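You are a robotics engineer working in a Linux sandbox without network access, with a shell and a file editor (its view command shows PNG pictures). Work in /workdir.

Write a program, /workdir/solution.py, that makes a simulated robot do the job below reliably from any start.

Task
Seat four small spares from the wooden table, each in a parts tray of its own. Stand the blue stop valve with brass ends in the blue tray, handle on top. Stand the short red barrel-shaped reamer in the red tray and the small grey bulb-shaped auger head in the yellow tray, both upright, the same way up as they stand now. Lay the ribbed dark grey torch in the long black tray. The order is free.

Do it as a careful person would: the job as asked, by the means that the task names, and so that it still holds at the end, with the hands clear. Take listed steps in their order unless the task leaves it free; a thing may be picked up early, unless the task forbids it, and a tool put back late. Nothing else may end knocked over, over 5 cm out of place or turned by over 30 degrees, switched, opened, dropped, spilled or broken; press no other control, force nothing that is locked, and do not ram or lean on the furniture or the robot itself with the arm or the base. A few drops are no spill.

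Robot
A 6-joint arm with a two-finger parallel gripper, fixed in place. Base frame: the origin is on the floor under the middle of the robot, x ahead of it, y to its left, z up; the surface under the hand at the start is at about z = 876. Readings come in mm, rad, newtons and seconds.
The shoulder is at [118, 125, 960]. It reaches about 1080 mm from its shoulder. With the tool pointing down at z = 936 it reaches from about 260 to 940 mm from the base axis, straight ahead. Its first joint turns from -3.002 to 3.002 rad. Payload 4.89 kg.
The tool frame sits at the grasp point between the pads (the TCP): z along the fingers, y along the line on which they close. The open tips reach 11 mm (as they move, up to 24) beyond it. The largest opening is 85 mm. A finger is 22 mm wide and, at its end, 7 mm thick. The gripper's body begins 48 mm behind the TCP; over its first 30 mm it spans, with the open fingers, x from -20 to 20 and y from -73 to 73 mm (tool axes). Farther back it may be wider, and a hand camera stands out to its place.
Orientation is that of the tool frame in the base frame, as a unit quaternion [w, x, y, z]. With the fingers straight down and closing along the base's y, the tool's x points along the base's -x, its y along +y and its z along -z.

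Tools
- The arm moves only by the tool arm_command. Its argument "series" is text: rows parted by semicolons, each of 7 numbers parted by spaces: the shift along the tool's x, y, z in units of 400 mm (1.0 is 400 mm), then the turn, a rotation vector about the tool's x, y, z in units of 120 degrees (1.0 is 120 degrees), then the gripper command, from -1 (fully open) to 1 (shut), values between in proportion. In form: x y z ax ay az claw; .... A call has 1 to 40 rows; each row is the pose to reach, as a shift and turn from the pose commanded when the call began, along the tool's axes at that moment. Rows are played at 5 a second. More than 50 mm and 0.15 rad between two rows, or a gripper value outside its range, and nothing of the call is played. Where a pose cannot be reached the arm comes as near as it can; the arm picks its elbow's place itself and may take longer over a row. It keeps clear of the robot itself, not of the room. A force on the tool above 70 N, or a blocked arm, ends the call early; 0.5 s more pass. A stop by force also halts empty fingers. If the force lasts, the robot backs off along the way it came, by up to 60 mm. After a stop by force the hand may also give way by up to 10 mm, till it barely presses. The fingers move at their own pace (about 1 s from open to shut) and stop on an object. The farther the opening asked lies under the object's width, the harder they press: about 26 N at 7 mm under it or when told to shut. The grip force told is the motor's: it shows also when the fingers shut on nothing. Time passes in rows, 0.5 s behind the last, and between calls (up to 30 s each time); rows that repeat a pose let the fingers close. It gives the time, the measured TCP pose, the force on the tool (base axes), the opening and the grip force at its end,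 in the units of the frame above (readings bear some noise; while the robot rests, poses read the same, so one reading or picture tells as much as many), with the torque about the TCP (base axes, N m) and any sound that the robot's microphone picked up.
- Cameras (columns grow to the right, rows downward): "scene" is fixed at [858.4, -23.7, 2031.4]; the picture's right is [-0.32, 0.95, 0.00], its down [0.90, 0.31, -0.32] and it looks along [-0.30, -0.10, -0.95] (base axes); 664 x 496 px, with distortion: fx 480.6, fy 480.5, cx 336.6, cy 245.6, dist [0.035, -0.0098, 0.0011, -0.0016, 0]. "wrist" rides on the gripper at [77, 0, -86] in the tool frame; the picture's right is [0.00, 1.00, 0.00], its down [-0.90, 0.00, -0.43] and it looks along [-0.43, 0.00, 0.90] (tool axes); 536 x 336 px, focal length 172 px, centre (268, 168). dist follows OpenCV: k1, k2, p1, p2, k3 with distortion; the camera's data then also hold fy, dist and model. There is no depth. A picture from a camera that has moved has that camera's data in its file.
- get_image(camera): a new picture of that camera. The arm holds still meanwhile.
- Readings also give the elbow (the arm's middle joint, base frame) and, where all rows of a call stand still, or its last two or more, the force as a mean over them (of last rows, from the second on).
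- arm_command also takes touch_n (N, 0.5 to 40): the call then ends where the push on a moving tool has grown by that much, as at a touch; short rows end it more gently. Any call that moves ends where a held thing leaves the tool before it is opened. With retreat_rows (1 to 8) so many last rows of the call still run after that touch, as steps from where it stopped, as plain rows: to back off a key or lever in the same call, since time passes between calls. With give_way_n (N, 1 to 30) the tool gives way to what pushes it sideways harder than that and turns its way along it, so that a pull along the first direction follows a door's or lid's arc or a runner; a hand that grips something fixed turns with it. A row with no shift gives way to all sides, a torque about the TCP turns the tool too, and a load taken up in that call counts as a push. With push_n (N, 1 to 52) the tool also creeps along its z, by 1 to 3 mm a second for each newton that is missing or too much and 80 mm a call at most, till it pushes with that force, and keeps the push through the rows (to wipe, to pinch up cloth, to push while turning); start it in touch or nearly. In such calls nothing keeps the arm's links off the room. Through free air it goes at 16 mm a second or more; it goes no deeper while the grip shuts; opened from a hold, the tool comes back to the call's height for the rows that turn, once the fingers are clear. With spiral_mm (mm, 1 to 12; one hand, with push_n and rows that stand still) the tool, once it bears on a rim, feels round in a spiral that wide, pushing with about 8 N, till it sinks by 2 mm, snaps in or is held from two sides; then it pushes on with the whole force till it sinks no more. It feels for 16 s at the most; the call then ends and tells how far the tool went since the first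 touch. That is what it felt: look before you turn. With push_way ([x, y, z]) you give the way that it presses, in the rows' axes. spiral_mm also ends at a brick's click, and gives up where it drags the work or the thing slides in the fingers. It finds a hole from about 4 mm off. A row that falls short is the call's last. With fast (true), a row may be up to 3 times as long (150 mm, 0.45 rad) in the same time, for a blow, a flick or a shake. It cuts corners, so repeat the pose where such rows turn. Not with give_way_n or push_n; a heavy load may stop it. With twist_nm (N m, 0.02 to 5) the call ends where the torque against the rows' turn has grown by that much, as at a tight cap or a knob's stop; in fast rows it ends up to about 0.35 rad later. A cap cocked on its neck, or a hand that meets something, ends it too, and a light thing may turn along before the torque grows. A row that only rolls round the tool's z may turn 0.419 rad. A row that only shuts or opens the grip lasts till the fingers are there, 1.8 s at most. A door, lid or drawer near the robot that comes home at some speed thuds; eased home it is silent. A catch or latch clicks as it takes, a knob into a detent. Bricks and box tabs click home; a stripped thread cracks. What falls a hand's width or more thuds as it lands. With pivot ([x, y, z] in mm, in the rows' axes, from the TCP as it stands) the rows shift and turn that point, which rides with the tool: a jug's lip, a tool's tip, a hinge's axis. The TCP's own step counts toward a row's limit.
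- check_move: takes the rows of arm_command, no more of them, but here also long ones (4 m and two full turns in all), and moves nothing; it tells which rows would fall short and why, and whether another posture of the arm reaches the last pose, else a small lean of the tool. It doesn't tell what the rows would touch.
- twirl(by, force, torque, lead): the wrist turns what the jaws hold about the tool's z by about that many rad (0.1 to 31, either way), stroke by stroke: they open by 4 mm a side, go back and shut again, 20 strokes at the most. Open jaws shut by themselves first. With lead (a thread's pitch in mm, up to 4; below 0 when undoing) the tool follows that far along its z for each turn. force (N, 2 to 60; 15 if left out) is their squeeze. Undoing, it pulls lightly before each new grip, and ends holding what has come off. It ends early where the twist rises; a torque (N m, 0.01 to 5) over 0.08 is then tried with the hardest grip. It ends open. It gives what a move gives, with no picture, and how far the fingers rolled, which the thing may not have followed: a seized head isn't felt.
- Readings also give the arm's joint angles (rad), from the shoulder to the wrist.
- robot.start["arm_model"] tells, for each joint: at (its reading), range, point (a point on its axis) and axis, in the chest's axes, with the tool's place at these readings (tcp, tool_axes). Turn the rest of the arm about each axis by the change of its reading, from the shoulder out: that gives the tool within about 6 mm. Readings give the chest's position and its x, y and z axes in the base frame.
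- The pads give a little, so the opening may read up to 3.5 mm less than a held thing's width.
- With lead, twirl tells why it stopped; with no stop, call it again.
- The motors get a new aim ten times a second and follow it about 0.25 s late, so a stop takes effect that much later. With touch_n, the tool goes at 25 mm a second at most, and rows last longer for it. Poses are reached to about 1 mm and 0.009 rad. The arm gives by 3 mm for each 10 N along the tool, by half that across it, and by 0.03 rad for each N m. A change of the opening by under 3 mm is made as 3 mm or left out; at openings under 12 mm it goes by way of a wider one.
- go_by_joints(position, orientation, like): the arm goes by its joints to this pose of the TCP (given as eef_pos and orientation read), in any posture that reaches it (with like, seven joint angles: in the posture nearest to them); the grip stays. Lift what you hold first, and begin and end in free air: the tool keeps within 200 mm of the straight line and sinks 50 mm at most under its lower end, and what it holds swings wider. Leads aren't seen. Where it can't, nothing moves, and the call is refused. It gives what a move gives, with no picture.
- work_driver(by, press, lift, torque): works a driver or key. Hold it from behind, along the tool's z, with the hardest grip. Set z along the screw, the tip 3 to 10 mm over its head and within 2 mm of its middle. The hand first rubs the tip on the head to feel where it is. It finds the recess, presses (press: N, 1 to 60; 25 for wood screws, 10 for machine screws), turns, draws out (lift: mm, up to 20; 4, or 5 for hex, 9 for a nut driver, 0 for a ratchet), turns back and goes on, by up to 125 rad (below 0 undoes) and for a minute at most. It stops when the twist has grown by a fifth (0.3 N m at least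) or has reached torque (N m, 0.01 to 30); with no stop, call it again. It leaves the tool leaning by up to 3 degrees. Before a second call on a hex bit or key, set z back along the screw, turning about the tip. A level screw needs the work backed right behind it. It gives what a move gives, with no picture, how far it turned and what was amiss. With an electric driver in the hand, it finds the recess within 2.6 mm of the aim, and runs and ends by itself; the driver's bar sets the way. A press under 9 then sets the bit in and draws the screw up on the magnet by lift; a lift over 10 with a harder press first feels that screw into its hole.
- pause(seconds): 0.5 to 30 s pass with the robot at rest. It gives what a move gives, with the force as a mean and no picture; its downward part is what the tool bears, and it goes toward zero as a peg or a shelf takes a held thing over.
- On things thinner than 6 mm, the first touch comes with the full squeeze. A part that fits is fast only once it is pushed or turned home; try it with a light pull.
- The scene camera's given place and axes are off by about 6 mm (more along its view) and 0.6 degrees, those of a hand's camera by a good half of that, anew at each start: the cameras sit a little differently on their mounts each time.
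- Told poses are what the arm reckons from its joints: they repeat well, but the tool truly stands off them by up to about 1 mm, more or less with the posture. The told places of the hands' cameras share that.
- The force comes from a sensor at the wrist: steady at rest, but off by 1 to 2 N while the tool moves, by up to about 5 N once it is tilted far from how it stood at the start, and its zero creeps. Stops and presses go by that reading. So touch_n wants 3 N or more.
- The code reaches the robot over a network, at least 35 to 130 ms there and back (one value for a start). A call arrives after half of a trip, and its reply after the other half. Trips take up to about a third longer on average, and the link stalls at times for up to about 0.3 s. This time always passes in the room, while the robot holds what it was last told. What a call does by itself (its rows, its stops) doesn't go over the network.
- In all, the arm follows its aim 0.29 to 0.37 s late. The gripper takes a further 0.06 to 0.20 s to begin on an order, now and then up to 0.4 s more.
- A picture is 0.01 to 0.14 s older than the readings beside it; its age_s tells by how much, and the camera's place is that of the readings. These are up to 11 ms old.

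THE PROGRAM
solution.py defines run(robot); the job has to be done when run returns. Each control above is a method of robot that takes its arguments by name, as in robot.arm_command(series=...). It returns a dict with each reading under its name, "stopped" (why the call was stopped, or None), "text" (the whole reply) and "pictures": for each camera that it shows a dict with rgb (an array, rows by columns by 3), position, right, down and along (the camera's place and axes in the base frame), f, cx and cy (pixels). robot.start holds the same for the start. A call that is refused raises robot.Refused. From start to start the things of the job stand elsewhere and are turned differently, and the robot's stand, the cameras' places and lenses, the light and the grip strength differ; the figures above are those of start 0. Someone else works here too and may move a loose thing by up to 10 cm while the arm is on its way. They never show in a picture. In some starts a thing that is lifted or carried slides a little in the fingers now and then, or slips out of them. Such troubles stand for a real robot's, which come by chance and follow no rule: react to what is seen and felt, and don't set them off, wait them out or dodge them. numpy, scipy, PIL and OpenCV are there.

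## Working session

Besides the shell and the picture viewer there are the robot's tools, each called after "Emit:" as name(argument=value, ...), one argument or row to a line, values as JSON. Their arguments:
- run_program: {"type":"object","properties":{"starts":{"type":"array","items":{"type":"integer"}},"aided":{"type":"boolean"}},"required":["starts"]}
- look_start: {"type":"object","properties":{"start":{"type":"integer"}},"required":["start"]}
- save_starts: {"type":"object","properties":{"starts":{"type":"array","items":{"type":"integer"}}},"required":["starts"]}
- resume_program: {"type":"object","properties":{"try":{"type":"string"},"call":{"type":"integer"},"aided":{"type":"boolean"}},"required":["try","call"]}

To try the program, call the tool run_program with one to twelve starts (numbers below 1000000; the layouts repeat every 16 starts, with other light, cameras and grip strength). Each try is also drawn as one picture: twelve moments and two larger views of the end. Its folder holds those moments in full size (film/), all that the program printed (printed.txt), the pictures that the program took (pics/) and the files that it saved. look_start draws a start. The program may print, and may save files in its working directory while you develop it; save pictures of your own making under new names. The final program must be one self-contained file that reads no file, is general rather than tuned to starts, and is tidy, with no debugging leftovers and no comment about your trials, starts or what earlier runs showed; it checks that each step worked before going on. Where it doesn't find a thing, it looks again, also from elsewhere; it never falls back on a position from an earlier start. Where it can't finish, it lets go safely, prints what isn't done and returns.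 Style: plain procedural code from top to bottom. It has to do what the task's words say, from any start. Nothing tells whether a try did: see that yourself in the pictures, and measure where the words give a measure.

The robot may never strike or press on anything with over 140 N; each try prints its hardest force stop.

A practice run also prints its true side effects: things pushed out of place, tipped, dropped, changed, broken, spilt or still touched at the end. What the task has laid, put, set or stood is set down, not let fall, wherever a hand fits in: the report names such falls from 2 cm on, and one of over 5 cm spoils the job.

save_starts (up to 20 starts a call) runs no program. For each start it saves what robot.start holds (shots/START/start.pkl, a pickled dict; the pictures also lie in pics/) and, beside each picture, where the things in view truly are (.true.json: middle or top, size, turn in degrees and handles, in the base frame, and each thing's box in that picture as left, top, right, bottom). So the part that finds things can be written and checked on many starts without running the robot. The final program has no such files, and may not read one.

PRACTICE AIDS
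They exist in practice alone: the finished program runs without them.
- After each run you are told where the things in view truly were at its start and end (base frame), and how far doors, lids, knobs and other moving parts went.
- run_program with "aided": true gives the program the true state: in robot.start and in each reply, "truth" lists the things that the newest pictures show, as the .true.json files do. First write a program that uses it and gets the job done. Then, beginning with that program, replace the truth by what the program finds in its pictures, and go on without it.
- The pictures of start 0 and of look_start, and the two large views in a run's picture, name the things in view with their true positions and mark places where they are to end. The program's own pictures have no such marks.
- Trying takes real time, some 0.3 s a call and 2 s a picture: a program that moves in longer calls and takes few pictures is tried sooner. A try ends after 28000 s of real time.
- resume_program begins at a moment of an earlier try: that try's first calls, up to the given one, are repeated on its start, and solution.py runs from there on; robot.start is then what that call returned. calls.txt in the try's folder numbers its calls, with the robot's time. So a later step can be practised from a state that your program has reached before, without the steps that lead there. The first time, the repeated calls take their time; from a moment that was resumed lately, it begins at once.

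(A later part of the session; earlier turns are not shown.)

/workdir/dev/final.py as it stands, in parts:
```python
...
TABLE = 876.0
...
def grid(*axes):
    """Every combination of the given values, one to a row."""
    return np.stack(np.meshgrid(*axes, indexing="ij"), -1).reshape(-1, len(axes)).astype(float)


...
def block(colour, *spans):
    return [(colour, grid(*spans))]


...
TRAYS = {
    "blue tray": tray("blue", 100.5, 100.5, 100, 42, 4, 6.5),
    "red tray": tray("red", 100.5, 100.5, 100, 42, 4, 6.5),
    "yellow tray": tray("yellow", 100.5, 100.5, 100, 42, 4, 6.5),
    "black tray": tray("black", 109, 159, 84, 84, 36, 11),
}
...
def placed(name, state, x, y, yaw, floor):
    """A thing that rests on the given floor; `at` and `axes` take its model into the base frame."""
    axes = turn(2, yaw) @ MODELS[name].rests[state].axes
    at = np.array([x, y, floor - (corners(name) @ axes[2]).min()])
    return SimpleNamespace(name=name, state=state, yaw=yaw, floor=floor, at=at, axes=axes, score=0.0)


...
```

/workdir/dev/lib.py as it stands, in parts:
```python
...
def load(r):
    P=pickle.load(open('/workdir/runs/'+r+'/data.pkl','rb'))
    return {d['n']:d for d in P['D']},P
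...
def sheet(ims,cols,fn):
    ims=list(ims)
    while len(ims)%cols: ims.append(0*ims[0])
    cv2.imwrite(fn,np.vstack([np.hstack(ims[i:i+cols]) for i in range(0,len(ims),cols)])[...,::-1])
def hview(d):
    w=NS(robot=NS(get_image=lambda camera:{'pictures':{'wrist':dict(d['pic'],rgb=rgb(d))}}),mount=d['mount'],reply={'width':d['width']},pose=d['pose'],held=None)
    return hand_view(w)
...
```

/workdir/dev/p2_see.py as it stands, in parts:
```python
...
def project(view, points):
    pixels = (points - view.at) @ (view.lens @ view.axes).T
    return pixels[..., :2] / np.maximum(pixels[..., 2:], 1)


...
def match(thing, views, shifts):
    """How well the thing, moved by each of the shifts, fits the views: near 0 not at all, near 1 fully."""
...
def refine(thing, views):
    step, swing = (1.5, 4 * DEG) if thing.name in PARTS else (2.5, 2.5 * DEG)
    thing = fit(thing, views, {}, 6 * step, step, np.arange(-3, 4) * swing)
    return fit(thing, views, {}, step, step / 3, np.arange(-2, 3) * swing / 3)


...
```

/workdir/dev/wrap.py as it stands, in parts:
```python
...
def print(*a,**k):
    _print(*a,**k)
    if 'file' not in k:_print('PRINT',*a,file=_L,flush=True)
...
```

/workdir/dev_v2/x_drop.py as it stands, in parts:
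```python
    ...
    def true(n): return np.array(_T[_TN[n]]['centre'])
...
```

```bash
cd /workdir; cat > dev/t22.py <<'E'
exec(open('/workdir/dev/lib.py').read())
C=pickle.load(open('dev/traycases.pkl','rb'));R={}
sh=grid(np.arange(-5,6),np.arange(-5,6),np.arange(-8,13))
for c in C:
    if len(c['ds'])<2 or c['n']=='black tray' or abs(np.array(c['ds'][0]['pic']['position'][:2])-c['true'][:2]).max()>50: continue
    if len(R.get(c['r'],[]))>=4: continue
    m=match(placed(c['n'],0,*c['true'],TABLE),[hview(d) for d in c['ds']],sh)
    R.setdefault(c['r'],[]).append('%s %.2f/%.2f'%(sh[m.argmax()].astype(int),m.max(),m[sh[:,2]==0].max()))
for r,v in R.items(): print(r,*v)
E
python3 dev/t22.py
```

```text
015_start1 [-2  1  1] 0.77/0.77 [ 0  5 -3] 0.80/0.74 [ 0 -3 -1] 0.74/0.71 [ 1  5 -3] 0.74/0.70
015_start12 [-3  0  2] 0.73/0.68 [ 0  5 -3] 0.80/0.72 [ 0  3 -3] 0.76/0.68 [ 1  4 -3] 0.75/0.70
015_start14 [-4  1  2] 0.68/0.68 [-2 -4 -1] 0.81/0.81 [-2 -5 -2] 0.72/0.66 [-5 -2 -2] 0.70/0.69
015_start15 [-3  0  1] 0.73/0.70 [ 0  2 -4] 0.83/0.74 [ 0 -5 -2] 0.70/0.66 [-3 -1  1] 0.73/0.72
015_start18 [ 1 -1  1] 0.81/0.79 [ 2  4 -2] 0.72/0.66 [ 1  4 -2] 0.80/0.74 [-1 -3 -2] 0.77/0.71
015_start19 [-5 -1  7] 0.78/0.65 [ 0 -1  4] 0.77/0.71 [-5 -3  3] 0.73/0.71 [-3  2  6] 0.80/0.71
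015_start21 [4 5 2] 0.71/0.60 [-3  0  4] 0.82/0.70 [-5 -1  4] 0.77/0.68 [1 2 2] 0.76/0.67
015_start24 [-3 -1  0] 0.76/0.76 [ 0 -3 -4] 0.77/0.70 [-2  1 -3] 0.77/0.67 [-1  1 -4] 0.76/0.74
015_start4 [-5 -3 -2] 0.86/0.82 [-1 -4  0] 0.79/0.79 [-2 -3  0] 0.69/0.69 [-3 -1  2] 0.80/0.76
015_start7 [-3  1  1] 0.73/0.71 [-3  0  2] 0.82/0.77 [-1  4 -3] 0.78/0.75 [ 1 -2 -5] 0.81/0.71
016_start22 [-1  1 -1] 0.81/0.73 [0 5 0] 0.82/0.82 [ 0 -3  0] 0.80/0.80 [0 5 0] 0.82/0.82
016_start26 [ 1  1 -2] 0.73/0.67 [ 0 -4 -1] 0.75/0.74 [ 0  2 -3] 0.65/0.61
016_start27 [-3  0 -2] 0.76/0.70 [-1  1 -2] 0.70/0.64 [-3  1 -2] 0.78/0.73 [ 1 -3 -4] 0.83/0.78
016_start29 [1 1 1] 0.75/0.74 [ 2 -3 -1] 0.82/0.78 [ 0  3 -3] 0.77/0.74 [ 1 -4 -2] 0.77/0.72
016_start32 [-1  2  1] 0.78/0.75 [ 0 -4 -1] 0.84/0.83
016_start34 [-3 -1  1] 0.79/0.75
016_start35 [ 2 -2 -3] 0.69/0.68 [ 3 -4 -4] 0.68/0.66 [ 0 -3 -1] 0.78/0.75
016_start37 [ 2  5 -3] 0.72/0.71 [ 1 -5 -1] 0.67/0.64
016_start39 [-2  1 -5] 0.75/0.70 [ 2 -2 -5] 0.76/0.64 [ 3 -3 -5] 0.77/0.64
016_start9 [-1 -3  2] 0.75/0.71 [ 1 -4  1] 0.77/0.76 [ 1 -4  1] 0.81/0.78 [ 1 -4  1] 0.75/0.70
```

```bash
cd /workdir; cat > dev/t23.py <<'E'
exec(open('/workdir/dev/lib.py').read())
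RES={'015_start1':2,'015_start12':2.2,'015_start14':2,'015_start15':1,'015_start18':1.5,'015_start19':6.3,'015_start21':6.3,'015_start24':.5,'015_start4':2.7,'015_start7':1.2,'016_start22':3,'016_start26':3.3,'016_start27':2,'016_start29':1.8,'016_start32':2.2,'016_start34':1.5,'016_start35':2.2,'016_start37':2,'016_start39':-2.3,'016_start9':4.8}
def cviews(c):
    return [hview(dict(d,mount=d['mount']+RES[c['r']]*np.array([0,-.27,.96]))) for d in c['ds']]
C=pickle.load(open('dev/traycases.pkl','rb'))
if __name__=='__main__':
    S=[c for c in C if len(c['ds'])==2 and c['n']!='black tray'][::4][:42]
    V=[cviews(c) for c in S]
    def mk(colour,xf,xb,hy,h,front,wall):
        xs,ys=(-xf,xb),(-hy,hy)
        return (block(colour,xs,ys,(0,4))+block(colour,xs,(-hy,wall-hy),(0,h))+block(colour,xs,(hy-wall,hy),(0,h))+block(colour,(xb-wall,xb),ys,(0,h))+block(colour,(-xf,wall-xf),ys,(0,front)))
    def sc(p):
        for n in list(TRAYS)[:3]: TRAYS[n].pieces=mk(n.split()[0],*p)
        return np.mean([match(placed(c['n'],0,*c['true'],TABLE),v,np.zeros((1,3)))[0] for c,v in zip(S,V)])
    p=np.array([100.5,100.5,100.5,100,42,6.5]);print(sc(p))
    for it in range(3):
        for k in (2,3,1,0,4,5):
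            o=[(sc(p+np.eye(6)[k]*e),e) for e in ((-4,-2,0,2,4) if it==0 else (-2,-1,0,1,2))]
            p[k]+=max(o)[1]
        for dv in ([1,1,1,-1.3,0,0],[0,0,1,-1.3,0,0]):
            o=[(sc(p+np.array(dv)*e),e) for e in (-2,-1,0,1,2)];p+=np.array(dv)*max(o)[1]
        print(p,max(o)[0],flush=True)
E
python3 dev/t23.py; python3 - <<'E'
import json,glob
for t in json.load(open(glob.glob('/workdir/shots/0/pics/*scene*true.json')[0])) if glob.glob('/workdir/shots/0/pics/*scene*true.json') else []:
    if 'bin' in str(t.get('name','')): print({k:v for k,v in t.items() if k!='box'})
E
```

```text
0.5312444275673702
[ 98.5 100.5 101.5  96.7  40.    4.5] 0.5619519394857706
[ 98.5  99.5 102.5  98.   39.    6.5] 0.5765673429455564
[ 99.5  99.5 102.5  98.   39.    4.5] 0.5816184891810582Traceback (most recent call last):
  File "<stdin>", line 3, in <module>
AttributeError: 'str' object has no attribute 'get'
```

```bash
cd /workdir; cat > dev/t24.py <<'E'
__name__='x';exec(open('/workdir/dev/t23.py').read())
c=[c for c in C if c['r']=='015_start1' and c['n']=='yellow tray' and len(c['ds'])==2][0]
c2=[c for c in C if c['r']=='015_start1' and c['n']=='red tray' and len(c['ds'])==2 and abs(np.array(c['ds'][0]['pic']['position'][:2])-c['true'][:2]).max()>110]+[c for c in C if c['r']=='015_start1' and c['n']=='blue tray' and len(c['ds'])==2]
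ims=[]
for c in (c,c2[0]):
    v=cviews(c)[0];im=cv2.resize(v.rgb,None,fx=2,fy=2,interpolation=cv2.INTER_CUBIC);th=placed(c['n'],0,*c['true'],TABLE)
    for _,p in TRAYS[c['n']].pieces[1:]:
        for q in np.int32((project(v,p@th.axes.T+th.at)+.25)*2): cv2.circle(im,tuple(map(int,q)),2,(0,255,0),-1)
    ims.append(im[:560])
sheet(ims,1,'dev/o.png')
d=c['ds'][0];print([ {k:v for k,v in t.items() if k!='box'} for t in d['truth'] if 'bin' in t['name']][:3])
E
python3 dev/t24.py
```

```text
[{'name': '25 mm weld cap bin', 'top': [420.0, -130.0, 880.0], 'size': [188.0, 188.0], 'yaw': -90.0}, {'name': '25 mm weld bend bin', 'top': [420.0, 110.0, 880.0], 'size': [188.0, 188.0], 'yaw': -90.0}, {'name': '15 mm brass cap bin', 'top': [670.0, -370.0, 880.0], 'size': [188.0, 188.0], 'yaw': -90.0}]
```

View /workdir/dev/o.png

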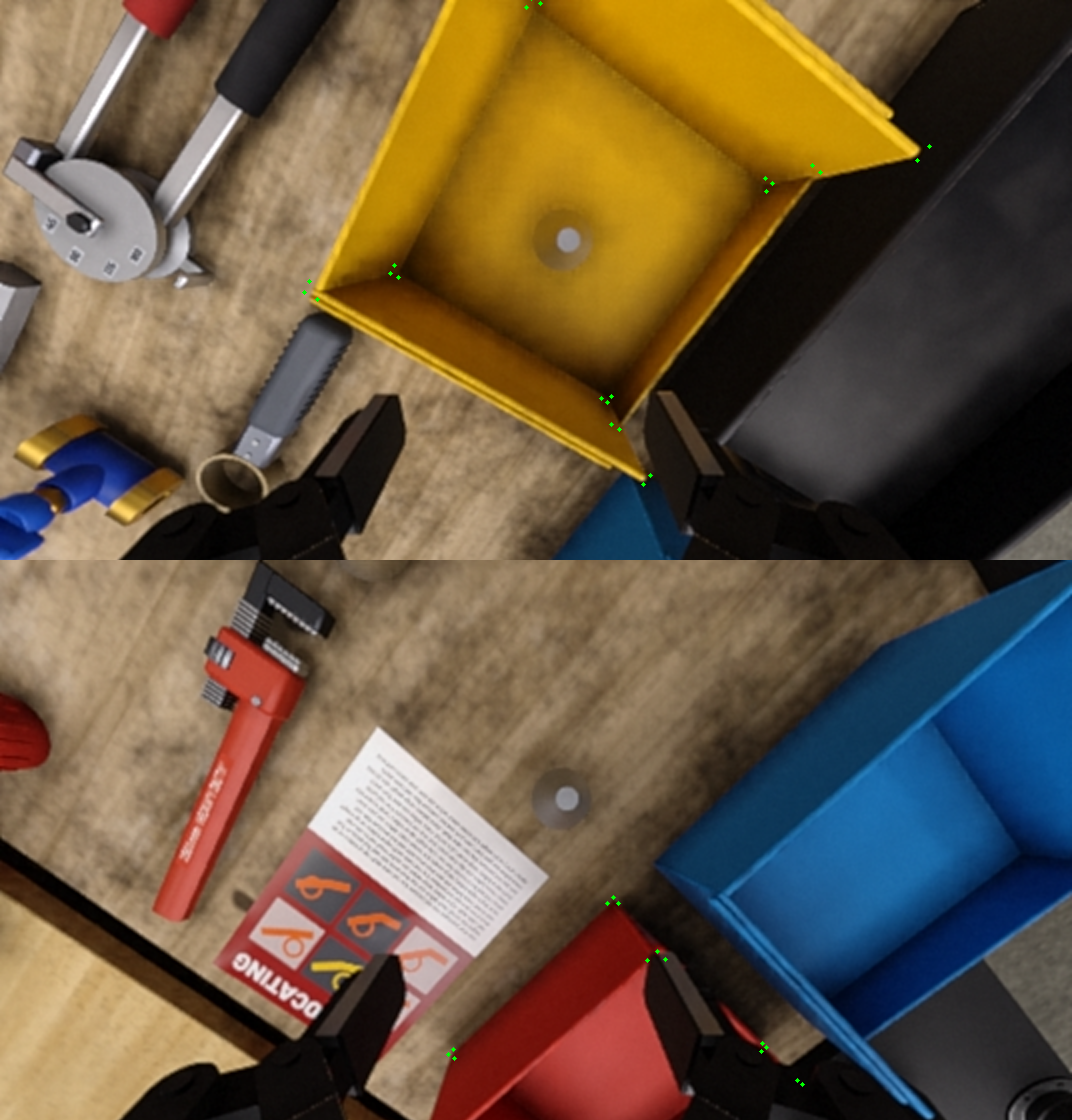

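```bash
cd /workdir; cat > dev/t25.py <<'E'
__name__='x';exec(open('/workdir/dev/t23.py').read())
S=[c for c in C if len(c['ds'])==2 and c['n']!='black tray'][::4][:42]
V=[cviews(c) for c in S]
def mk(colour,hx,hy,h,front,out,top,end):
    wall=3.5;xs,ys=(-hx,hx),(-hy,hy)
    return (block(colour,xs,ys,(0,4))+block(colour,xs,(-hy,wall-hy),(0,h))+block(colour,xs,(hy-wall,hy),(0,h))+block(colour,(hx-wall,hx),ys,(0,h))+block(colour,(-hx,wall-hx),ys,(0,front))
      +block(colour,(-end,hx),(hy,hy+out),(top-5,top))+block(colour,(-end,hx),(-hy-out,-hy),(top-5,top)))
def sc(p):
    for n in list(TRAYS)[:3]: TRAYS[n].pieces=mk(n.split()[0],*p)
    return np.mean([match(placed(c['n'],0,*c['true'],TABLE),v,np.zeros((1,3)))[0] for c,v in zip(S,V)])
p=np.array([100,100,100,42,4,97,82.]);print(sc(p))
for it in range(3):
    for k in (4,5,0,1,2,3,6):
        o=[(sc(p+np.eye(7)[k]*e),e) for e in ((-3,-1.5,0,1.5,3) if it==0 else (-1,-.5,0,.5,1))]
        p[k]+=max(o)[1]
    print(p,max(o)[0],flush=True)
E
python3 dev/t25.py
```

```text
0.5585013414419948
[ 98.5 100.  100.   40.5   4.   97.   82. ] 0.5717348138722759
[ 99.  100.5 100.   40.5   3.5  97.   82. ] 0.5770010513030254
[ 99.  100.5 100.   40.5   3.5  97.   82. ] 0.5770010513030254
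```

```bash
cd /workdir; cat > dev/t26.py <<'E'
__name__='x';exec(open('/workdir/dev/t23.py').read())
S=[c for c in C if c['n']!='black tray'][int(sys.argv[1])::4]
def mk(colour,hx,hy,h,front,wall,out):
    xs,ys=(-hx,hx),(-hy,hy)
    return (block(colour,xs,ys,(0,4))+block(colour,xs,(-hy,wall-hy),(0,h))+block(colour,xs,(hy-wall,hy),(0,h))+block(colour,(hx-wall,hx),ys,(0,h))+block(colour,(-hx,wall-hx),ys,(0,front))
      +(block(colour,(-82,hx),(hy,hy+out),(92,97))+block(colour,(-82,hx),(-hy-out,-hy),(92,97)) if out else []))
M={'old':(100.5,100.5,100,42,6.5,0),'fit':(99.5,102.5,98,39,4.5,0),'rib':(99.3,100,100,40.5,3.5,4)}
E={k:[] for k in M}
for c in S:
    v=cviews(c)
    for k,p in M.items():
        TRAYS[c['n']].pieces=mk(c['n'].split()[0],*p)
        st=np.array(c['true'][:2])+np.clip(c['old']['at'][:2]-c['true'][:2],-7,7)
        o=[refine(placed(c['n'],0,*st,c['true'][2]+q*np.pi/2,TABLE),v) for q in (range(4) if k=='rib' else [0])]
        E[k].append((len(v),abs(o[0].at[:2]-c['true'][:2]).max(),o[0].score,o[0].score-max([x.score for x in o[1:]] or [0])))
for k,e in E.items():
    e=np.array(e)
    for n in(1,2):
        q=e[e[:,0]==n];print(k,n,len(q),'err',np.percentile(q[:,1],[50,90,100]),'score',np.percentile(q[:,2]*100,[0,10,50]),'margin',np.percentile(q[:,3]*100,[0,5,10,50]))
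E
python3 dev/t26.py 0 > /tmp/a.txt & python3 dev/t26.py 1; wait; cat /tmp/a.txt
```

```text
old 1 9 err [ 2.8 10.2 23.7] score [10.  30.7 68.2] margin [10.  20.3 30.7 68.2]
old 2 54 err [ 2.7  5.3 16.4] score [25.8 46.3 68.4] margin [25.8 40.  46.3 68.4]
fit 1 9 err [ 2.8  9.6 24.5] score [ 9.8 33.3 73.6] margin [ 9.8 21.6 33.3 73.6]
fit 2 54 err [ 2.7  4.7 13.5] score [27.9 46.8 73.6] margin [27.9 38.2 46.8 73.6]
rib 1 9 err [ 1.8  9.7 24.5] score [ 9.7 31.8 66.9] margin [-5.9 -5.  -4.1 10.6]
rib 2 54 err [ 2.1  4.7 14.9] score [26.4 44.8 69.6] margin [-3.8 -0.3  1.4 10.7]
old 1 17 err [3.  4.5 4.7] score [ 9.5 26.9 66.5] margin [ 9.5 12.  26.9 66.5]
old 2 47 err [ 2.8  5.4 20.6] score [24.1 42.9 67.6] margin [24.1 37.5 42.9 67.6]
fit 1 17 err [2.8 4.2 6.3] score [10.  28.5 69.9] margin [10.  11.8 28.5 69.9]
fit 2 47 err [2.1 4.3 8.6] score [25.3 47.  75.4] margin [25.3 38.7 47.  75.4]
rib 1 17 err [ 2.3  8.4 17. ] score [ 7.7 28.1 66.9] margin [-1.1  2.1  3.4  6.4]
rib 2 47 err [2.  4.2 8.6] score [26.7 46.1 70.3] margin [-12.7  -0.2   3.8  12.8]
```

```bash
cd /workdir; ls; ls dev; wc -l dev/p*.py; cat build.sh
```

```text
__pycache__
build.sh
dev
dev_v1
dev_v2
dev_v3
pics
runs
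shots
solution.py
start0
tab.py
cases8.pkl
cl_011_start1.npy
cl_011_start4.npy
cl_014_start3.npy
cl_014_start5.npy
cl_014_start6.npy
core0.py
final.py
held.py
kin.py
lg.sh
lib.py
ls.sh
mk.py
models.py
o.png
p1_head.py
p2_see.py
p3_plan.py
p4_act.py
t1.py
t10.py
t11.py
t12.py
t13.py
t14.py
t15.py
t16.py
t17.py
t18.py
t19.py
t2.py
t20.py
t21.py
t22.py
t23.py
t24.py
t25.py
t26.py
t3.py
t4.py
t5.py
t6.py
t7.py
t8.py
t9.py
traycases.pkl
true.pkl
v.py
v2.py
v3.py
vis0.py
wrap.py
x_drop.py
x_stress.py
  149 dev/p1_head.py
  338 dev/p2_see.py
  339 dev/p3_plan.py
  444 dev/p4_act.py
 1270 total
#!/bin/bash
cd /workdir; cat dev/p1_head.py dev/p2_see.py dev/p3_plan.py dev/p4_act.py > dev/final.py
if [ "$1" = final ]; then cp dev/final.py solution.py; else cat dev/final.py dev/wrap.py $1 > solution.py; fi
python3 -m py_compile solution.py && wc -l solution.py
```

```bash
cd /workdir; cat dev/p1_head.py; cat dev/p2_see.py | head -420
```

```text
"""Seat a stop valve, a reamer, an auger head and a torch, each in its own parts tray.

Parts and trays are found by fitting shape models to the pictures. Pairs of hand-camera pictures
give a height map, and grips, set-downs and paths are planned clear of it. Units: mm, rad, N.
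"""
import itertools
from types import SimpleNamespace

import cv2
import numpy as np
from scipy.optimize import minimize
from scipy.spatial import cKDTree
from scipy.spatial.transform import Rotation

TABLE = 876.0
UP = np.array([0.0, 0.0, 1.0])
DEG = np.pi / 180
FULL_TURN = 2 * np.pi
TIME_FOR_A_PART = 400.0
TIME_FOR_THE_JOB = 1500.0


# ---------------------------------------------------------------- geometry

def turn(axis, angle):
    """Rotation matrices about the x (0), y (1) or z (2) axis, for one angle or an array of them."""
    angle = np.asarray(angle, float)
    vectors = angle.reshape(-1, 1) * np.eye(3)[axis]
    return Rotation.from_rotvec(vectors).as_matrix().reshape(angle.shape + (3, 3))


def wrap(angle):
    return (angle + np.pi) % FULL_TURN - np.pi


def apart(a, b):
    """The level distance between two places."""
    return np.linalg.norm(a[:2] - b[:2])


def grid(*axes):
    """Every combination of the given values, one to a row."""
    return np.stack(np.meshgrid(*axes, indexing="ij"), -1).reshape(-1, len(axes)).astype(float)


def ring(axis, level, radius, count=16):
    angles = np.arange(count) * FULL_TURN / count
    return np.roll(np.c_[np.full(count, level), radius * np.cos(angles), radius * np.sin(angles)], axis, 1)


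def turned(colour, axis, *profile):
    """Convex pieces of a round body; the profile lists (place along the axis, radius)."""
    rings = [ring(axis, level, radius) for level, radius in profile]
    return [(colour, np.vstack(pair)) for pair in zip(rings, rings[1:])]


def block(colour, *spans):
    return [(colour, grid(*spans))]


# ---------------------------------------------------------------- the things of the job

def rest(axes, period, seek, grips=(), grain=None, paint=None, then=0):
    """A way of resting: the thing's axes, and the period of its look in yaw (0 if it is round).

    seek: the colour, radius and height of a spot by which it is noticed.
    grips: each a point, the axis to close along (None for any level line), the width there, and
    the heights over the floor that the fingertips may take.
    grain: a colour that shows stripes, and the axis across them.
    paint: colours that look different in this rest. then: the rest to bring it into next.
    """
    grips = [SimpleNamespace(point=np.array(point, float), closing=closing, width=width, tips=tips)
             for point, closing, width, tips in grips]
    return SimpleNamespace(axes=axes, period=period, seek=seek, grips=grips, grain=grain, paint=paint or {}, then=then)


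def tray(colour, half_x, half_y, height, front, floor, wall):
    """An open box that stands on its origin, with the wall on its -x side `front` high."""
    xs, ys = (-half_x, half_x), (-half_y, half_y)
    pieces = (block(colour, xs, ys, (0, floor))
              + block(colour, xs, (-half_y, wall - half_y), (0, height))
              + block(colour, xs, (half_y - wall, half_y), (0, height))
              + block(colour, (half_x - wall, half_x), ys, (0, height))
              + block(colour, (-half_x, wall - half_x), ys, (0, front)))
    return SimpleNamespace(pieces=pieces, rests=[rest(np.eye(3), FULL_TURN, (colour, 0.6 * half_y, 45))], size=half_y,
                           sure=0.48, inner=np.array([half_x, half_y]) - wall, wall=wall, height=height, floor=floor)


TRAYS = {
    "blue tray": tray("blue", 100.5, 100.5, 100, 42, 4, 6.5),
    "red tray": tray("red", 100.5, 100.5, 100, 42, 4, 6.5),
    "yellow tray": tray("yellow", 100.5, 100.5, 100, 42, 4, 6.5),
    "black tray": tray("black", 109, 159, 84, 84, 36, 11),
}

# The first rest of each part is the one that it has to end in; the others are those after a fall.
# sure: the fit from which on it counts as found. blends_in: it has much the colour of its tray.
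PARTS = {
    "auger head": SimpleNamespace(
        tray="yellow tray", size=30, sure=0.47, blends_in=False,
        pieces=turned("smooth", 2, (-26, 14.3), (-2, 19.5), (26, 7.2), (42, 5.5)) + turned("steel", 2, (42, 5.9), (42.1, 5.9)),
        rests=[rest(np.eye(3), 0, ("steel", 6, 68), [((0, 0, -2), None, 39, (3, 8))]),
               rest(turn(1, 108 * DEG), FULL_TURN, ("pale", 13, 22), [((0, 0, -2), 1, 39, (2, 6)), ((0, 0, 8), 2, 69, (2,))],
                    paint={"smooth": "pale", "steel": "pale"})]),
    "valve": SimpleNamespace(
        tray="blue tray", size=50, sure=0.4, blends_in=True,
        pieces=(turned("brass", 0, (-45, 22), (-28, 22)) + turned("brass", 0, (28, 22), (45, 22))
                + turned("navy", 0, (-28, 19), (0, 19), (28, 19)) + turned("navy", 2, (10, 14), (34, 14))
                + turned("brass", 2, (34, 7), (42, 7)) + turned("navy", 2, (42, 13), (55, 11))
                + block("navy", (-25, 25), (-6, 6), (55, 70))),
        rests=[rest(np.eye(3), np.pi, ("navy", 14, 45), [((0, 0, 30), 1, 28, (39,)), ((0, 0, 60), 0, 50, (62,))]),
               rest(turn(0, 45 * DEG), FULL_TURN, ("navy", 14, 40),
                    [((0, 0, 62), 0, 50, (45, 52)), ((34, 0, 0), 1, 44, (3, 10)), ((-34, 0, 0), 1, 44, (3, 10))]),
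               rest(turn(0, 97 * DEG), FULL_TURN, ("navy", 14, 25),
                    [((0, 0, 62), 0, 50, (2,)), ((34, 0, 0), 2, 44, (3, 10)), ((-34, 0, 0), 2, 44, (3, 10))]),
               rest(turn(1, 111 * DEG), FULL_TURN, ("brass", 16, 88), [((-36, 0, 0), 1, 44, (67,))]),
               rest(turn(1, 90 * DEG), FULL_TURN, ("brass", 16, 88), [((-36, 0, 0), 1, 44, (65,))])]),
    "reamer": SimpleNamespace(
        tray="red tray", size=30, sure=0.57, blends_in=True,
        pieces=(turned("plain red", 2, (-25.1, 24), (-25, 24)) + turned("red", 2, (-25, 24), (-19, 25.5), (19, 25.5), (25, 23))
                + turned("grey", 2, (25, 19.5), (25.1, 19.5))),
        rests=[rest(np.eye(3), 0, ("red", 22, 35), [((0, 0, 2), None, 50, (5, 15, 24))]),
               rest(turn(1, 90 * DEG), FULL_TURN, ("red", 22, 30), [((0, 0, 0), 1, 51, (3, 10)), ((0, 0, 0), 2, 50, (6, 14))],
                    grain=("red", 1)),
               rest(turn(1, 180 * DEG), 0, ("red", 22, 35), [((0, 0, 0), None, 50, (5, 15))], then=1)]),
    "torch": SimpleNamespace(
        tray="black tray", size=55, sure=0.45, blends_in=True,
        pieces=(turned("matt", 0, (25, 20), (55, 20)) + turned("matt", 0, (1, 15.5), (25, 15.5))
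                + turned("ribs", 0, (-50, 16.5), (1, 16.5)) + turned("matt", 0, (-55, 15), (-50, 15))),
        rests=[rest(turn(1, -3.5 * DEG), FULL_TURN, ("dark", 14, 25), [((4, 0, 0), 1, 32, (2, 6))], grain=("ribs", 0))]),
}
MODELS = {**TRAYS, **PARTS}


def corners(name):
    return np.vstack([points for _, points in MODELS[name].pieces])


def placed(name, state, x, y, yaw, floor):
    """A thing that rests on the given floor; `at` and `axes` take its model into the base frame."""
    axes = turn(2, yaw) @ MODELS[name].rests[state].axes
    at = np.array([x, y, floor - (corners(name) @ axes[2]).min()])
    return SimpleNamespace(name=name, state=state, yaw=yaw, floor=floor, at=at, axes=axes, score=0.0)


def outline(thing):
    return corners(thing.name) @ thing.axes.T + thing.at


# ---------------------------------------------------------------- pictures

def make_view(picture, mount=np.zeros(3)):
    """A picture as a pinhole view; `mount` corrects the camera's place along its own axes."""
    lens = np.array([[picture["f"], 0, picture["cx"] - 0.5],
                     [0, picture.get("fy", picture["f"]), picture["cy"] - 0.5], [0, 0, 1]])
    rgb = np.ascontiguousarray(picture["rgb"])
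    if picture.get("dist") is not None:
        rgb = cv2.undistort(rgb, lens, np.array(picture["dist"], float))
    axes = np.array([picture["right"], picture["down"], picture["along"]], float)
    return SimpleNamespace(rgb=rgb, lens=lens, axes=axes, at=np.array(picture["position"]) + mount @ axes,
                           maps=feature_maps(rgb))


def over(value, level, softness):
    return 0.5 + 0.5 * np.tanh((value - level) / softness)


def blurred(image, sigma):
    return cv2.GaussianBlur(image, (0, 0), sigma)


def usual(image, steps):
    """The median over each pixel's wider surroundings, to so many steps for a unit."""
    return cv2.medianBlur(np.uint8(np.clip(image * steps, 0, 255)), 71) / steps


def slope_maps(kind, dx, dy, total):
    """The direction of the slopes as the cosine and sine of twice its angle, weighed against the `total` of their energy."""
    xx, xy, yy = (np.atleast_3d(product).mean(2) for product in (dx * dx, dx * dy, dy * dy))
    energy = total(xx + yy)
    return {kind + " cos": (xx - yy) / energy, kind + " sin": 2 * xy / energy}


def feature_maps(rgb):
    """Per pixel: how well each colour fits, the direction of edges and of stripes, and whether the pixel counts."""
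    log = np.log(rgb.astype(np.float32) + 8)
    red, light, blue = np.moveaxis(blurred(log, 0.6), 2, 0)
    red, blue = red - light, blue - light
    tint = np.hypot(red - 0.03, blue - 0.03)
    ground = usual(tint, 80)
    rough = np.sqrt(blurred((light - blurred(light, 1.2)) ** 2, 1.0))
    mean = blurred(light, 2.0)
    maps = {
        "red": over(red, 0.55, 0.15) * over(blue, -0.7, 0.2),
        "blue": over(-red, 0.35, 0.15) * over(blue, 0.2, 0.1),
        "navy": over(blue, 0.5, 0.1) * over(-red, 0.2, 0.15),
        "yellow": over(-blue, 0.9, 0.2),
        "brass": over(-blue, 0.48, 0.12) * over(0.6, red, 0.1),
        "black": over(4.45, light, 0.15) * over(0.3, tint, 0.08),
        "matt": over(4.45, light, 0.15) * over(0.3, tint, 0.08) * over(usual(light, 40) - light, 0.2, 0.12),
        "dark": over(4.6, mean, 0.15) * over(blue, -0.16, 0.06) * over(0.3, tint, 0.08),
        "ribs": over(0.3, tint, 0.08) * over(blue, -0.18, 0.06) * over(mean, 3.75, 0.15) * over(5.0, mean, 0.15),
        "grey": over(0.3, tint, 0.1) * over(blue, -0.14, 0.06),
        "steel": over(0.17, tint, 0.06) * over(light, 4.6, 0.25) * over(light - blurred(light, 7), 0.05, 0.08),
        "pale": over(0.6 * ground, tint, 0.04 + 0.15 * ground) * over(light, 4.0, 0.2) * over(0.05, rough, 0.02),
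        "smooth": over(0.014, rough, 0.008) * over(light, 3.6, 0.3),
        "seen": rgb.max(2) > 0,
    }
    maps["plain red"] = maps["red"] * over(blurred(log[..., 0], 1.0) - blurred(log[..., 0], 9), -0.03, 0.03)
    dx, dy = (cv2.Sobel(blurred(log, 0.8), cv2.CV_32F, 1 - k, k) / 8 for k in (0, 1))
    dx, dy = (d + 2 * (d - d.mean(2, keepdims=True)) for d in (dx, dy))
    maps |= slope_maps("edge", dx, dy, lambda e: (cv2.dilate(e, np.ones((3, 3))) + cv2.dilate(e, np.ones((5, 5)))) / 2 + 0.03 ** 2)
    fine = log[..., 0] - blurred(log[..., 0], 1.2)
    dx, dy = (cv2.Scharr(fine, cv2.CV_32F, 1 - k, k) / 32 for k in (0, 1))
    least = np.where(maps["red"] > 0.5, 0.004, 0.02)
    maps |= slope_maps("grain", dx, dy, lambda e: blurred(e, 2.5) + least ** 2)
    for key in ("grain cos", "grain sin"):
        maps[key] = blurred(np.clip(maps[key], -1.5, 1.5), 1.5)
    return {key: np.float32(value) for key, value in maps.items()}


def blanked(view, clear):
    return SimpleNamespace(**{**vars(view), "maps": {key: image * clear for key, image in view.maps.items()}})


def packed(view):
    """The view without its bulky maps, for keeping."""
    return SimpleNamespace(**{**vars(view), "maps": {"seen": view.maps["seen"]}})


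def unpacked(view):
    return blanked(SimpleNamespace(**{**vars(view), "maps": feature_maps(view.rgb)}), view.maps["seen"])


def project(view, points):
    pixels = (points - view.at) @ (view.lens @ view.axes).T
    return pixels[..., :2] / np.maximum(pixels[..., 2:], 1)


def back_project(view, pixels, depth):
    rays = np.c_[pixels, np.ones(len(pixels))] @ np.linalg.inv(view.lens).T
    return view.at + (rays * depth[:, None]) @ view.axes


def sample(image, pixels):
    """The image's values at a two-dimensional array of pixel positions; 0 outside of it."""
    return cv2.remap(image, np.float32(pixels), None, cv2.INTER_LINEAR)


def fill_hull(image, pixels, value):
    cv2.fillConvexPoly(image, cv2.convexHull(np.int32(np.clip(pixels, -2e4, 2e4) * 16)), value, shift=4)


def finger_offset(views, at, axes, opening):
    """The error of the hand camera's place, from where the fingertips stand in its pictures."""
    view = views[0]
    image = blurred(np.float32(np.sqrt(np.median([v.rgb.mean(2) for v in views], axis=0))), 0.7)
    half, steps = opening / 2 - 0.4, np.linspace(0.15, 0.85, 10)[:, None]
    points, normals = [], []
    for side in (-1, 1):
        tip = np.array([[9.3, half + 7, -1], [9.3, half + 7, 9], [9.3, half, 9], [-9.3, half, 9], [-9.3, half, -16]])
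        tip = (tip * [1, side, 1]) @ axes.T + at
        for a, b in zip(tip, tip[1:]):
            du, dv = project(view, b) - project(view, a)
            points.append(a + steps * (b - a))
            normals.append(np.tile(side * np.array([-dv, du]) / np.hypot(du, dv), (len(steps), 1)))
    points, normals = np.array(points), np.array(normals)

    def cost(shift):
        pixels = project(view, points - shift @ view.axes)
        return np.mean(sample(image, pixels - normals) - sample(image, pixels + normals)) + 0.004 * shift @ shift

    first = min(grid(range(-9, 10), range(-9, 10), (-4, 0, 4)), key=cost)
    best = minimize(cost, first, method="Nelder-Mead", options={"initial_simplex": first + 0.7 * np.eye(4, 3)})
    return best.x if best.fun < -1 else np.zeros(3)


def stereo_points(left, right):
    """Points on the surfaces that two views, taken side by side, both show."""
    if (right.at - left.at) @ left.axes[0] < 0:
        left, right = right, left
    base = np.linalg.norm(right.at - left.at)
    across = (right.at - left.at) / base
    down = np.cross(left.axes[2], across)
    down /= np.linalg.norm(down)
    reach = 16 * int(np.ceil(left.lens[0, 0] * base / 90 / 16))
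    lens = left.lens + [[0, 0, reach], [0, 0, 0], [0, 0, 0]]
    common = SimpleNamespace(at=left.at, lens=lens, axes=np.array([across, down, np.cross(across, down)]))
    rows, columns = left.rgb.shape[0], left.rgb.shape[1] + reach

    def rectified(view, image):
        return cv2.warpPerspective(image, lens @ common.axes @ view.axes.T @ np.linalg.inv(view.lens), (columns, rows))

    a, b = rectified(left, left.rgb), rectified(right, right.rgb)
    matcher = cv2.StereoSGBM_create(0, reach, 5, P1=400, P2=2400, disp12MaxDiff=1, preFilterCap=31, uniquenessRatio=15,
                                    speckleWindowSize=80, speckleRange=1)
    shift = matcher.compute(a, b) / 16
    pixels = np.dstack(np.meshgrid(np.arange(columns), np.arange(rows))).astype(float)
    partners = pixels - shift[..., None] * [1, 0]
    slope_a, slope_b = (cv2.Sobel(np.float32(image.mean(2)), cv2.CV_32F, 1, 0) / 8 for image in (a, sample(b, partners)))
    ab, aa, bb = (cv2.blur(product, (7, 7)) for product in (slope_a * slope_b, slope_a ** 2, slope_b ** 2))
    good = ((shift > 4) & (ab > 0.7 * np.sqrt((aa + 0.3) * (bb + 0.3))) & (rectified(left, left.maps["seen"]) > 0.99)
            & (sample(rectified(right, right.maps["seen"]), partners) > 0.99))
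    depth = lens[0, 0] * base / shift[good]
    points = back_project(common, pixels[good], depth)
    spacing = cKDTree(points).query(points, k=[13])[0][:, 0]
    return points[(spacing < 3.5 * depth / lens[0, 0]) & (np.linalg.norm(points - left.at, axis=1) < 620)]


# ---------------------------------------------------------------- finding things

def contour(view, points, spacing):
    """Points along the silhouette of a convex piece, with the step in the picture from each to the next."""
    hull = points[cv2.convexHull(np.float32(project(view, points)), returnPoints=False)[:, 0]]
    hull = np.vstack([hull, hull[0]])
    run = np.r_[0, np.cumsum(np.linalg.norm(np.diff(hull, axis=0), axis=1))]
    marks = np.arange(spacing / 2, run[-1], spacing)
    behind, ahead = (np.stack([np.interp(marks + side, run, axis) for axis in hull.T], 1) for side in (-0.2, 0.2))
    return behind, project(view, ahead) - project(view, behind)


def probes(thing, view):
    """What the view should show of the thing: a list of (map name, points in space, weights)."""
    model, size = MODELS[thing.name], 160
    how = model.rests[thing.state]
    pieces = [(how.paint.get(colour, colour), points @ thing.axes.T + thing.at) for colour, points in model.pieces]
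    pieces.sort(key=lambda piece: -np.linalg.norm(piece[1].mean(0) - view.at))
    extent = np.clip(project(view, outline(thing)), -100, 750)
    scale = 0.8 * size / max(np.ptp(extent, axis=0).max(), 1)
    low = extent.min(0) - 0.1 * size / scale
    index = np.zeros((size, size), np.uint8)
    for k, (_, points) in enumerate(pieces):
        fill_hull(index, (project(view, points) - low) * scale, k + 1)
    depths = np.array([0] + [(points.mean(0) - view.at) @ view.axes[2] for _, points in pieces])
    masks = {colour: np.float32([False] + [c == colour for c, _ in pieces])[index] for colour, _ in pieces}
    cores = {colour: np.argwhere(cv2.erode(mask, np.ones((5, 5)))) for colour, mask in masks.items()}
    shares = {colour: len(core) ** 0.15 for colour, core in cores.items() if len(core) > 10}
    found = []
    for colour, share in shares.items():
        share /= sum(shares.values())
        row, column = cores[colour][np.linspace(0, len(cores[colour]) - 1, 37).astype(int)].T
        core = back_project(view, np.c_[column, row] / scale + low, depths[index[row, column]])
        found.append((colour, core, np.full(37, 0.3 * share / 37)))
        if how.grain and how.grain[0] == colour:
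            du, dv = project(view, thing.at + thing.axes[:, how.grain[1]]) - project(view, thing.at)
            found += slopes("grain", core, np.arctan2(dv, du), np.full(37, 0.5 * share / 37))
        edge, steps = map(np.vstack, zip(*(contour(view, points, model.size / 11) for c, points in pieces if c == colour)))
        lengths = np.linalg.norm(steps, axis=1) + 1e-9
        pixels, normals = project(view, edge), steps[:, ::-1] * [1, -1] / lengths[:, None]
        inside, outside = (sample(masks[colour], ((pixels - low) * scale + side * normals)[None])[0] for side in (-2, 3))
        keep = (inside > 0.5) & (outside < 0.5)
        if keep.any():
            edge, pixels, normals, weights = edge[keep], pixels[keep], normals[keep], share * lengths[keep] / lengths[keep].sum()
            found += [("seen", edge, weights)] + slopes("edge", edge, np.arctan2(normals[:, 1], normals[:, 0]), 0.6 * weights)
            for offset, worth in ((-1.5, 0.2), (1.5, -0.25)):
                found.append((colour, back_project(view, pixels + offset * normals, (edge - view.at) @ view.axes[2]), worth * weights))
    return found


def slopes(kind, points, angles, weights):
    """Probes for edges whose brightness changes along the given directions in the picture."""
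    return [(kind + " cos", points, weights * np.cos(2 * angles)), (kind + " sin", points, weights * np.sin(2 * angles))]


def match(thing, views, shifts):
    """How well the thing, moved by each of the shifts, fits the views: near 0 not at all, near 1 fully."""
    fit, seen = np.zeros(len(shifts)), np.zeros(len(shifts))
    for view in views:
        for key, points, weights in probes(thing, view):
            total = seen if key == "seen" else fit
            total += sample(view.maps[key], project(view, points + shifts[:, None])) @ weights
    return fit / np.maximum(seen, 0.75 * len(views))


def clear_of_walls(thing, things, shifts, slack):
    """For each of the shifts, whether the thing then lies on one side of every tray wall."""
    clear = np.ones(len(shifts), bool)
    for box in (things[name] for name in TRAYS if name in things and beyond_walls(things[name], thing.at) < 150):
        beyond = beyond_walls(box, outline(thing)[::3] + shifts[:, None])
        within = beyond_walls(box, thing.at) < 2
        clear &= beyond.max(1) < slack if within else beyond.min(1) > TRAYS[box.name].wall - slack
    return clear


def fit(thing, views, things, span, step, turns):
    """The best pose within `span` of the thing's place and at the given changes of yaw."""
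    offsets = np.arange(-round(span / step), round(span / step) + 1) * step
    best = placed(thing.name, thing.state, *thing.at[:2], thing.yaw, thing.floor)
    for change in turns if MODELS[thing.name].rests[thing.state].period else [0]:
        trial = placed(thing.name, thing.state, *thing.at[:2], thing.yaw + change, thing.floor)
        shifts = grid(offsets, offsets, [0])
        shifts = shifts[clear_of_walls(trial, things, shifts, 7)]
        scores = match(trial, views, shifts) if len(shifts) else [0]
        if max(scores) > best.score:
            best = placed(thing.name, thing.state, *(thing.at + shifts[np.argmax(scores)])[:2], trial.yaw, thing.floor)
            best.score = max(scores)
    return best


def refine(thing, views):
    step, swing = (1.5, 4 * DEG) if thing.name in PARTS else (2.5, 2.5 * DEG)
    thing = fit(thing, views, {}, 6 * step, step, np.arange(-3, 4) * swing)
    return fit(thing, views, {}, step, step / 3, np.arange(-2, 3) * swing / 3)


def best_views(views, point):
    """The two views that show the point best: sharply, from above, and not behind the hand."""
    def worth(view):
        ray = point - view.at
        patch = project(view, point + grid((-25, 0, 25), (-25, 0, 25), [0]))[None]
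        return sample(view.maps["seen"], patch).mean() ** 2 * view.lens[0, 0] * ray[2] ** 2 / np.linalg.norm(ray) ** 3

    return [view for view in sorted(views, key=worth, reverse=True)[:2] if worth(view) > 0.03]


def seeds(seek, views, middle, radius, floor, count):
    """The places within the radius where the views show a spot of the colour and size sought."""
    colour, spot, height = seek
    cell = max(2.0, spot / 6)
    offsets = np.arange(-radius - 3 * spot, radius + 3 * spot, cell)
    points = (grid(offsets, offsets, [0]) + [*middle[:2], floor + height]).reshape(len(offsets), -1, 3)
    total, seen = 0, 0
    for view in views:
        pixels = project(view, points)
        steep = ((view.at[2] - points[..., 2]) / np.linalg.norm(points - view.at, axis=2)) ** 4
        total = total + steep * sample(view.maps[colour], pixels)
        seen = seen + steep * sample(view.maps["seen"], pixels)
    plan = np.float32(total / (seen + 0.05))
    spots = blurred(plan, 0.6 * spot / cell) - blurred(plan, 1.8 * spot / cell)
    side = 2 * int(1.5 * spot / cell) + 1
    peaks = (spots == cv2.dilate(spots, np.ones((side, side)))) & (spots > 0.02)
    peaks &= np.linalg.norm(points[..., :2] - middle[:2], axis=2) < radius
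    return points[peaks][np.argsort(-spots[peaks])[:count]]


def beyond_walls(box, points):
    """How far the points lie outside of the tray's inner space; negative within it."""
    return (abs((points - box.at) @ box.axes)[..., :2] - TRAYS[box.name].inner).max(-1)


def holder(things, point):
    """The tray that the point lies in or over, if any."""
    return next((name for name in TRAYS if name in things and beyond_walls(things[name], point) < 2), None)


def floor_at(things, point):
    name = holder(things, point)
    return TABLE + (TRAYS[name].floor if name else 0)


def without_rims(view, things):
    """The view with the rims of the trays blanked out, as their lines can pass for ribs."""
    rows, columns = view.rgb.shape[:2]
    rays = back_project(view, grid(range(rows), range(columns))[:, ::-1], np.ones(rows * columns)) - view.at
    clear = np.ones(len(rays), bool)
    for box in (things[name] for name in TRAYS if name in things):
        camera, directions = (view.at - box.at) @ box.axes, rays @ box.axes
        for _, wall in TRAYS[box.name].pieces[1:]:
            (left, near, _), (right, far, top) = wall.min(0) - [5, 5, 0], wall.max(0) + [5, 5, 0]
            x, y = (camera[k] + directions[:, k] * (top - camera[2]) / directions[:, 2] for k in (0, 1))
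            clear &= (x < left) | (x > right) | (y < near) | (y > far)
    return blanked(view, clear.reshape(rows, columns))


def fits(name, state, views, things, starts):
    """The best poses of the thing in one of its rests, from starts that each give a place and a span."""
    model, rough = MODELS[name], []
    for seed, span in starts:
        chosen = best_views(views, seed)
        for yaw in np.arange(0, model.rests[state].period or 1, np.pi) if chosen else ():
            thing = placed(name, state, *seed[:2], yaw, floor_at(things, seed))
            rough.append((fit(thing, chosen, things, span, model.size / 12, np.arange(12) * 15 * DEG), chosen))
    found = [refine(*item) for item in sorted(rough, key=lambda item: -item[0].score)[:3] if item[0].score > 0.25]
    return [thing for thing in found if clear_of_walls(thing, things, np.zeros((1, 3)), 10)[0]]


def search(name, views, things, middle, radius, count, states=(0,)):
    """Poses of the thing near the middle that fit the views, the best first. A part's own tray is searched all over."""
    model, found = MODELS[name], []
    own = things.get(model.tray) if name in PARTS and model.blends_in else None
    for state in states:
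        spots = seeds(model.rests[state].seek, views, middle, radius, floor_at(things, middle), count)
        starts = [(spot, 0.7 * model.size) for spot in spots]
        if own and radius < 250 and beyond_walls(own, middle) < 40:
            starts.append((own.at + 30 * UP, TRAYS[own.name].inner.max()))
        found += fits(name, state, views, things, starts)
    return sorted(found, key=lambda thing: -thing.score)
```

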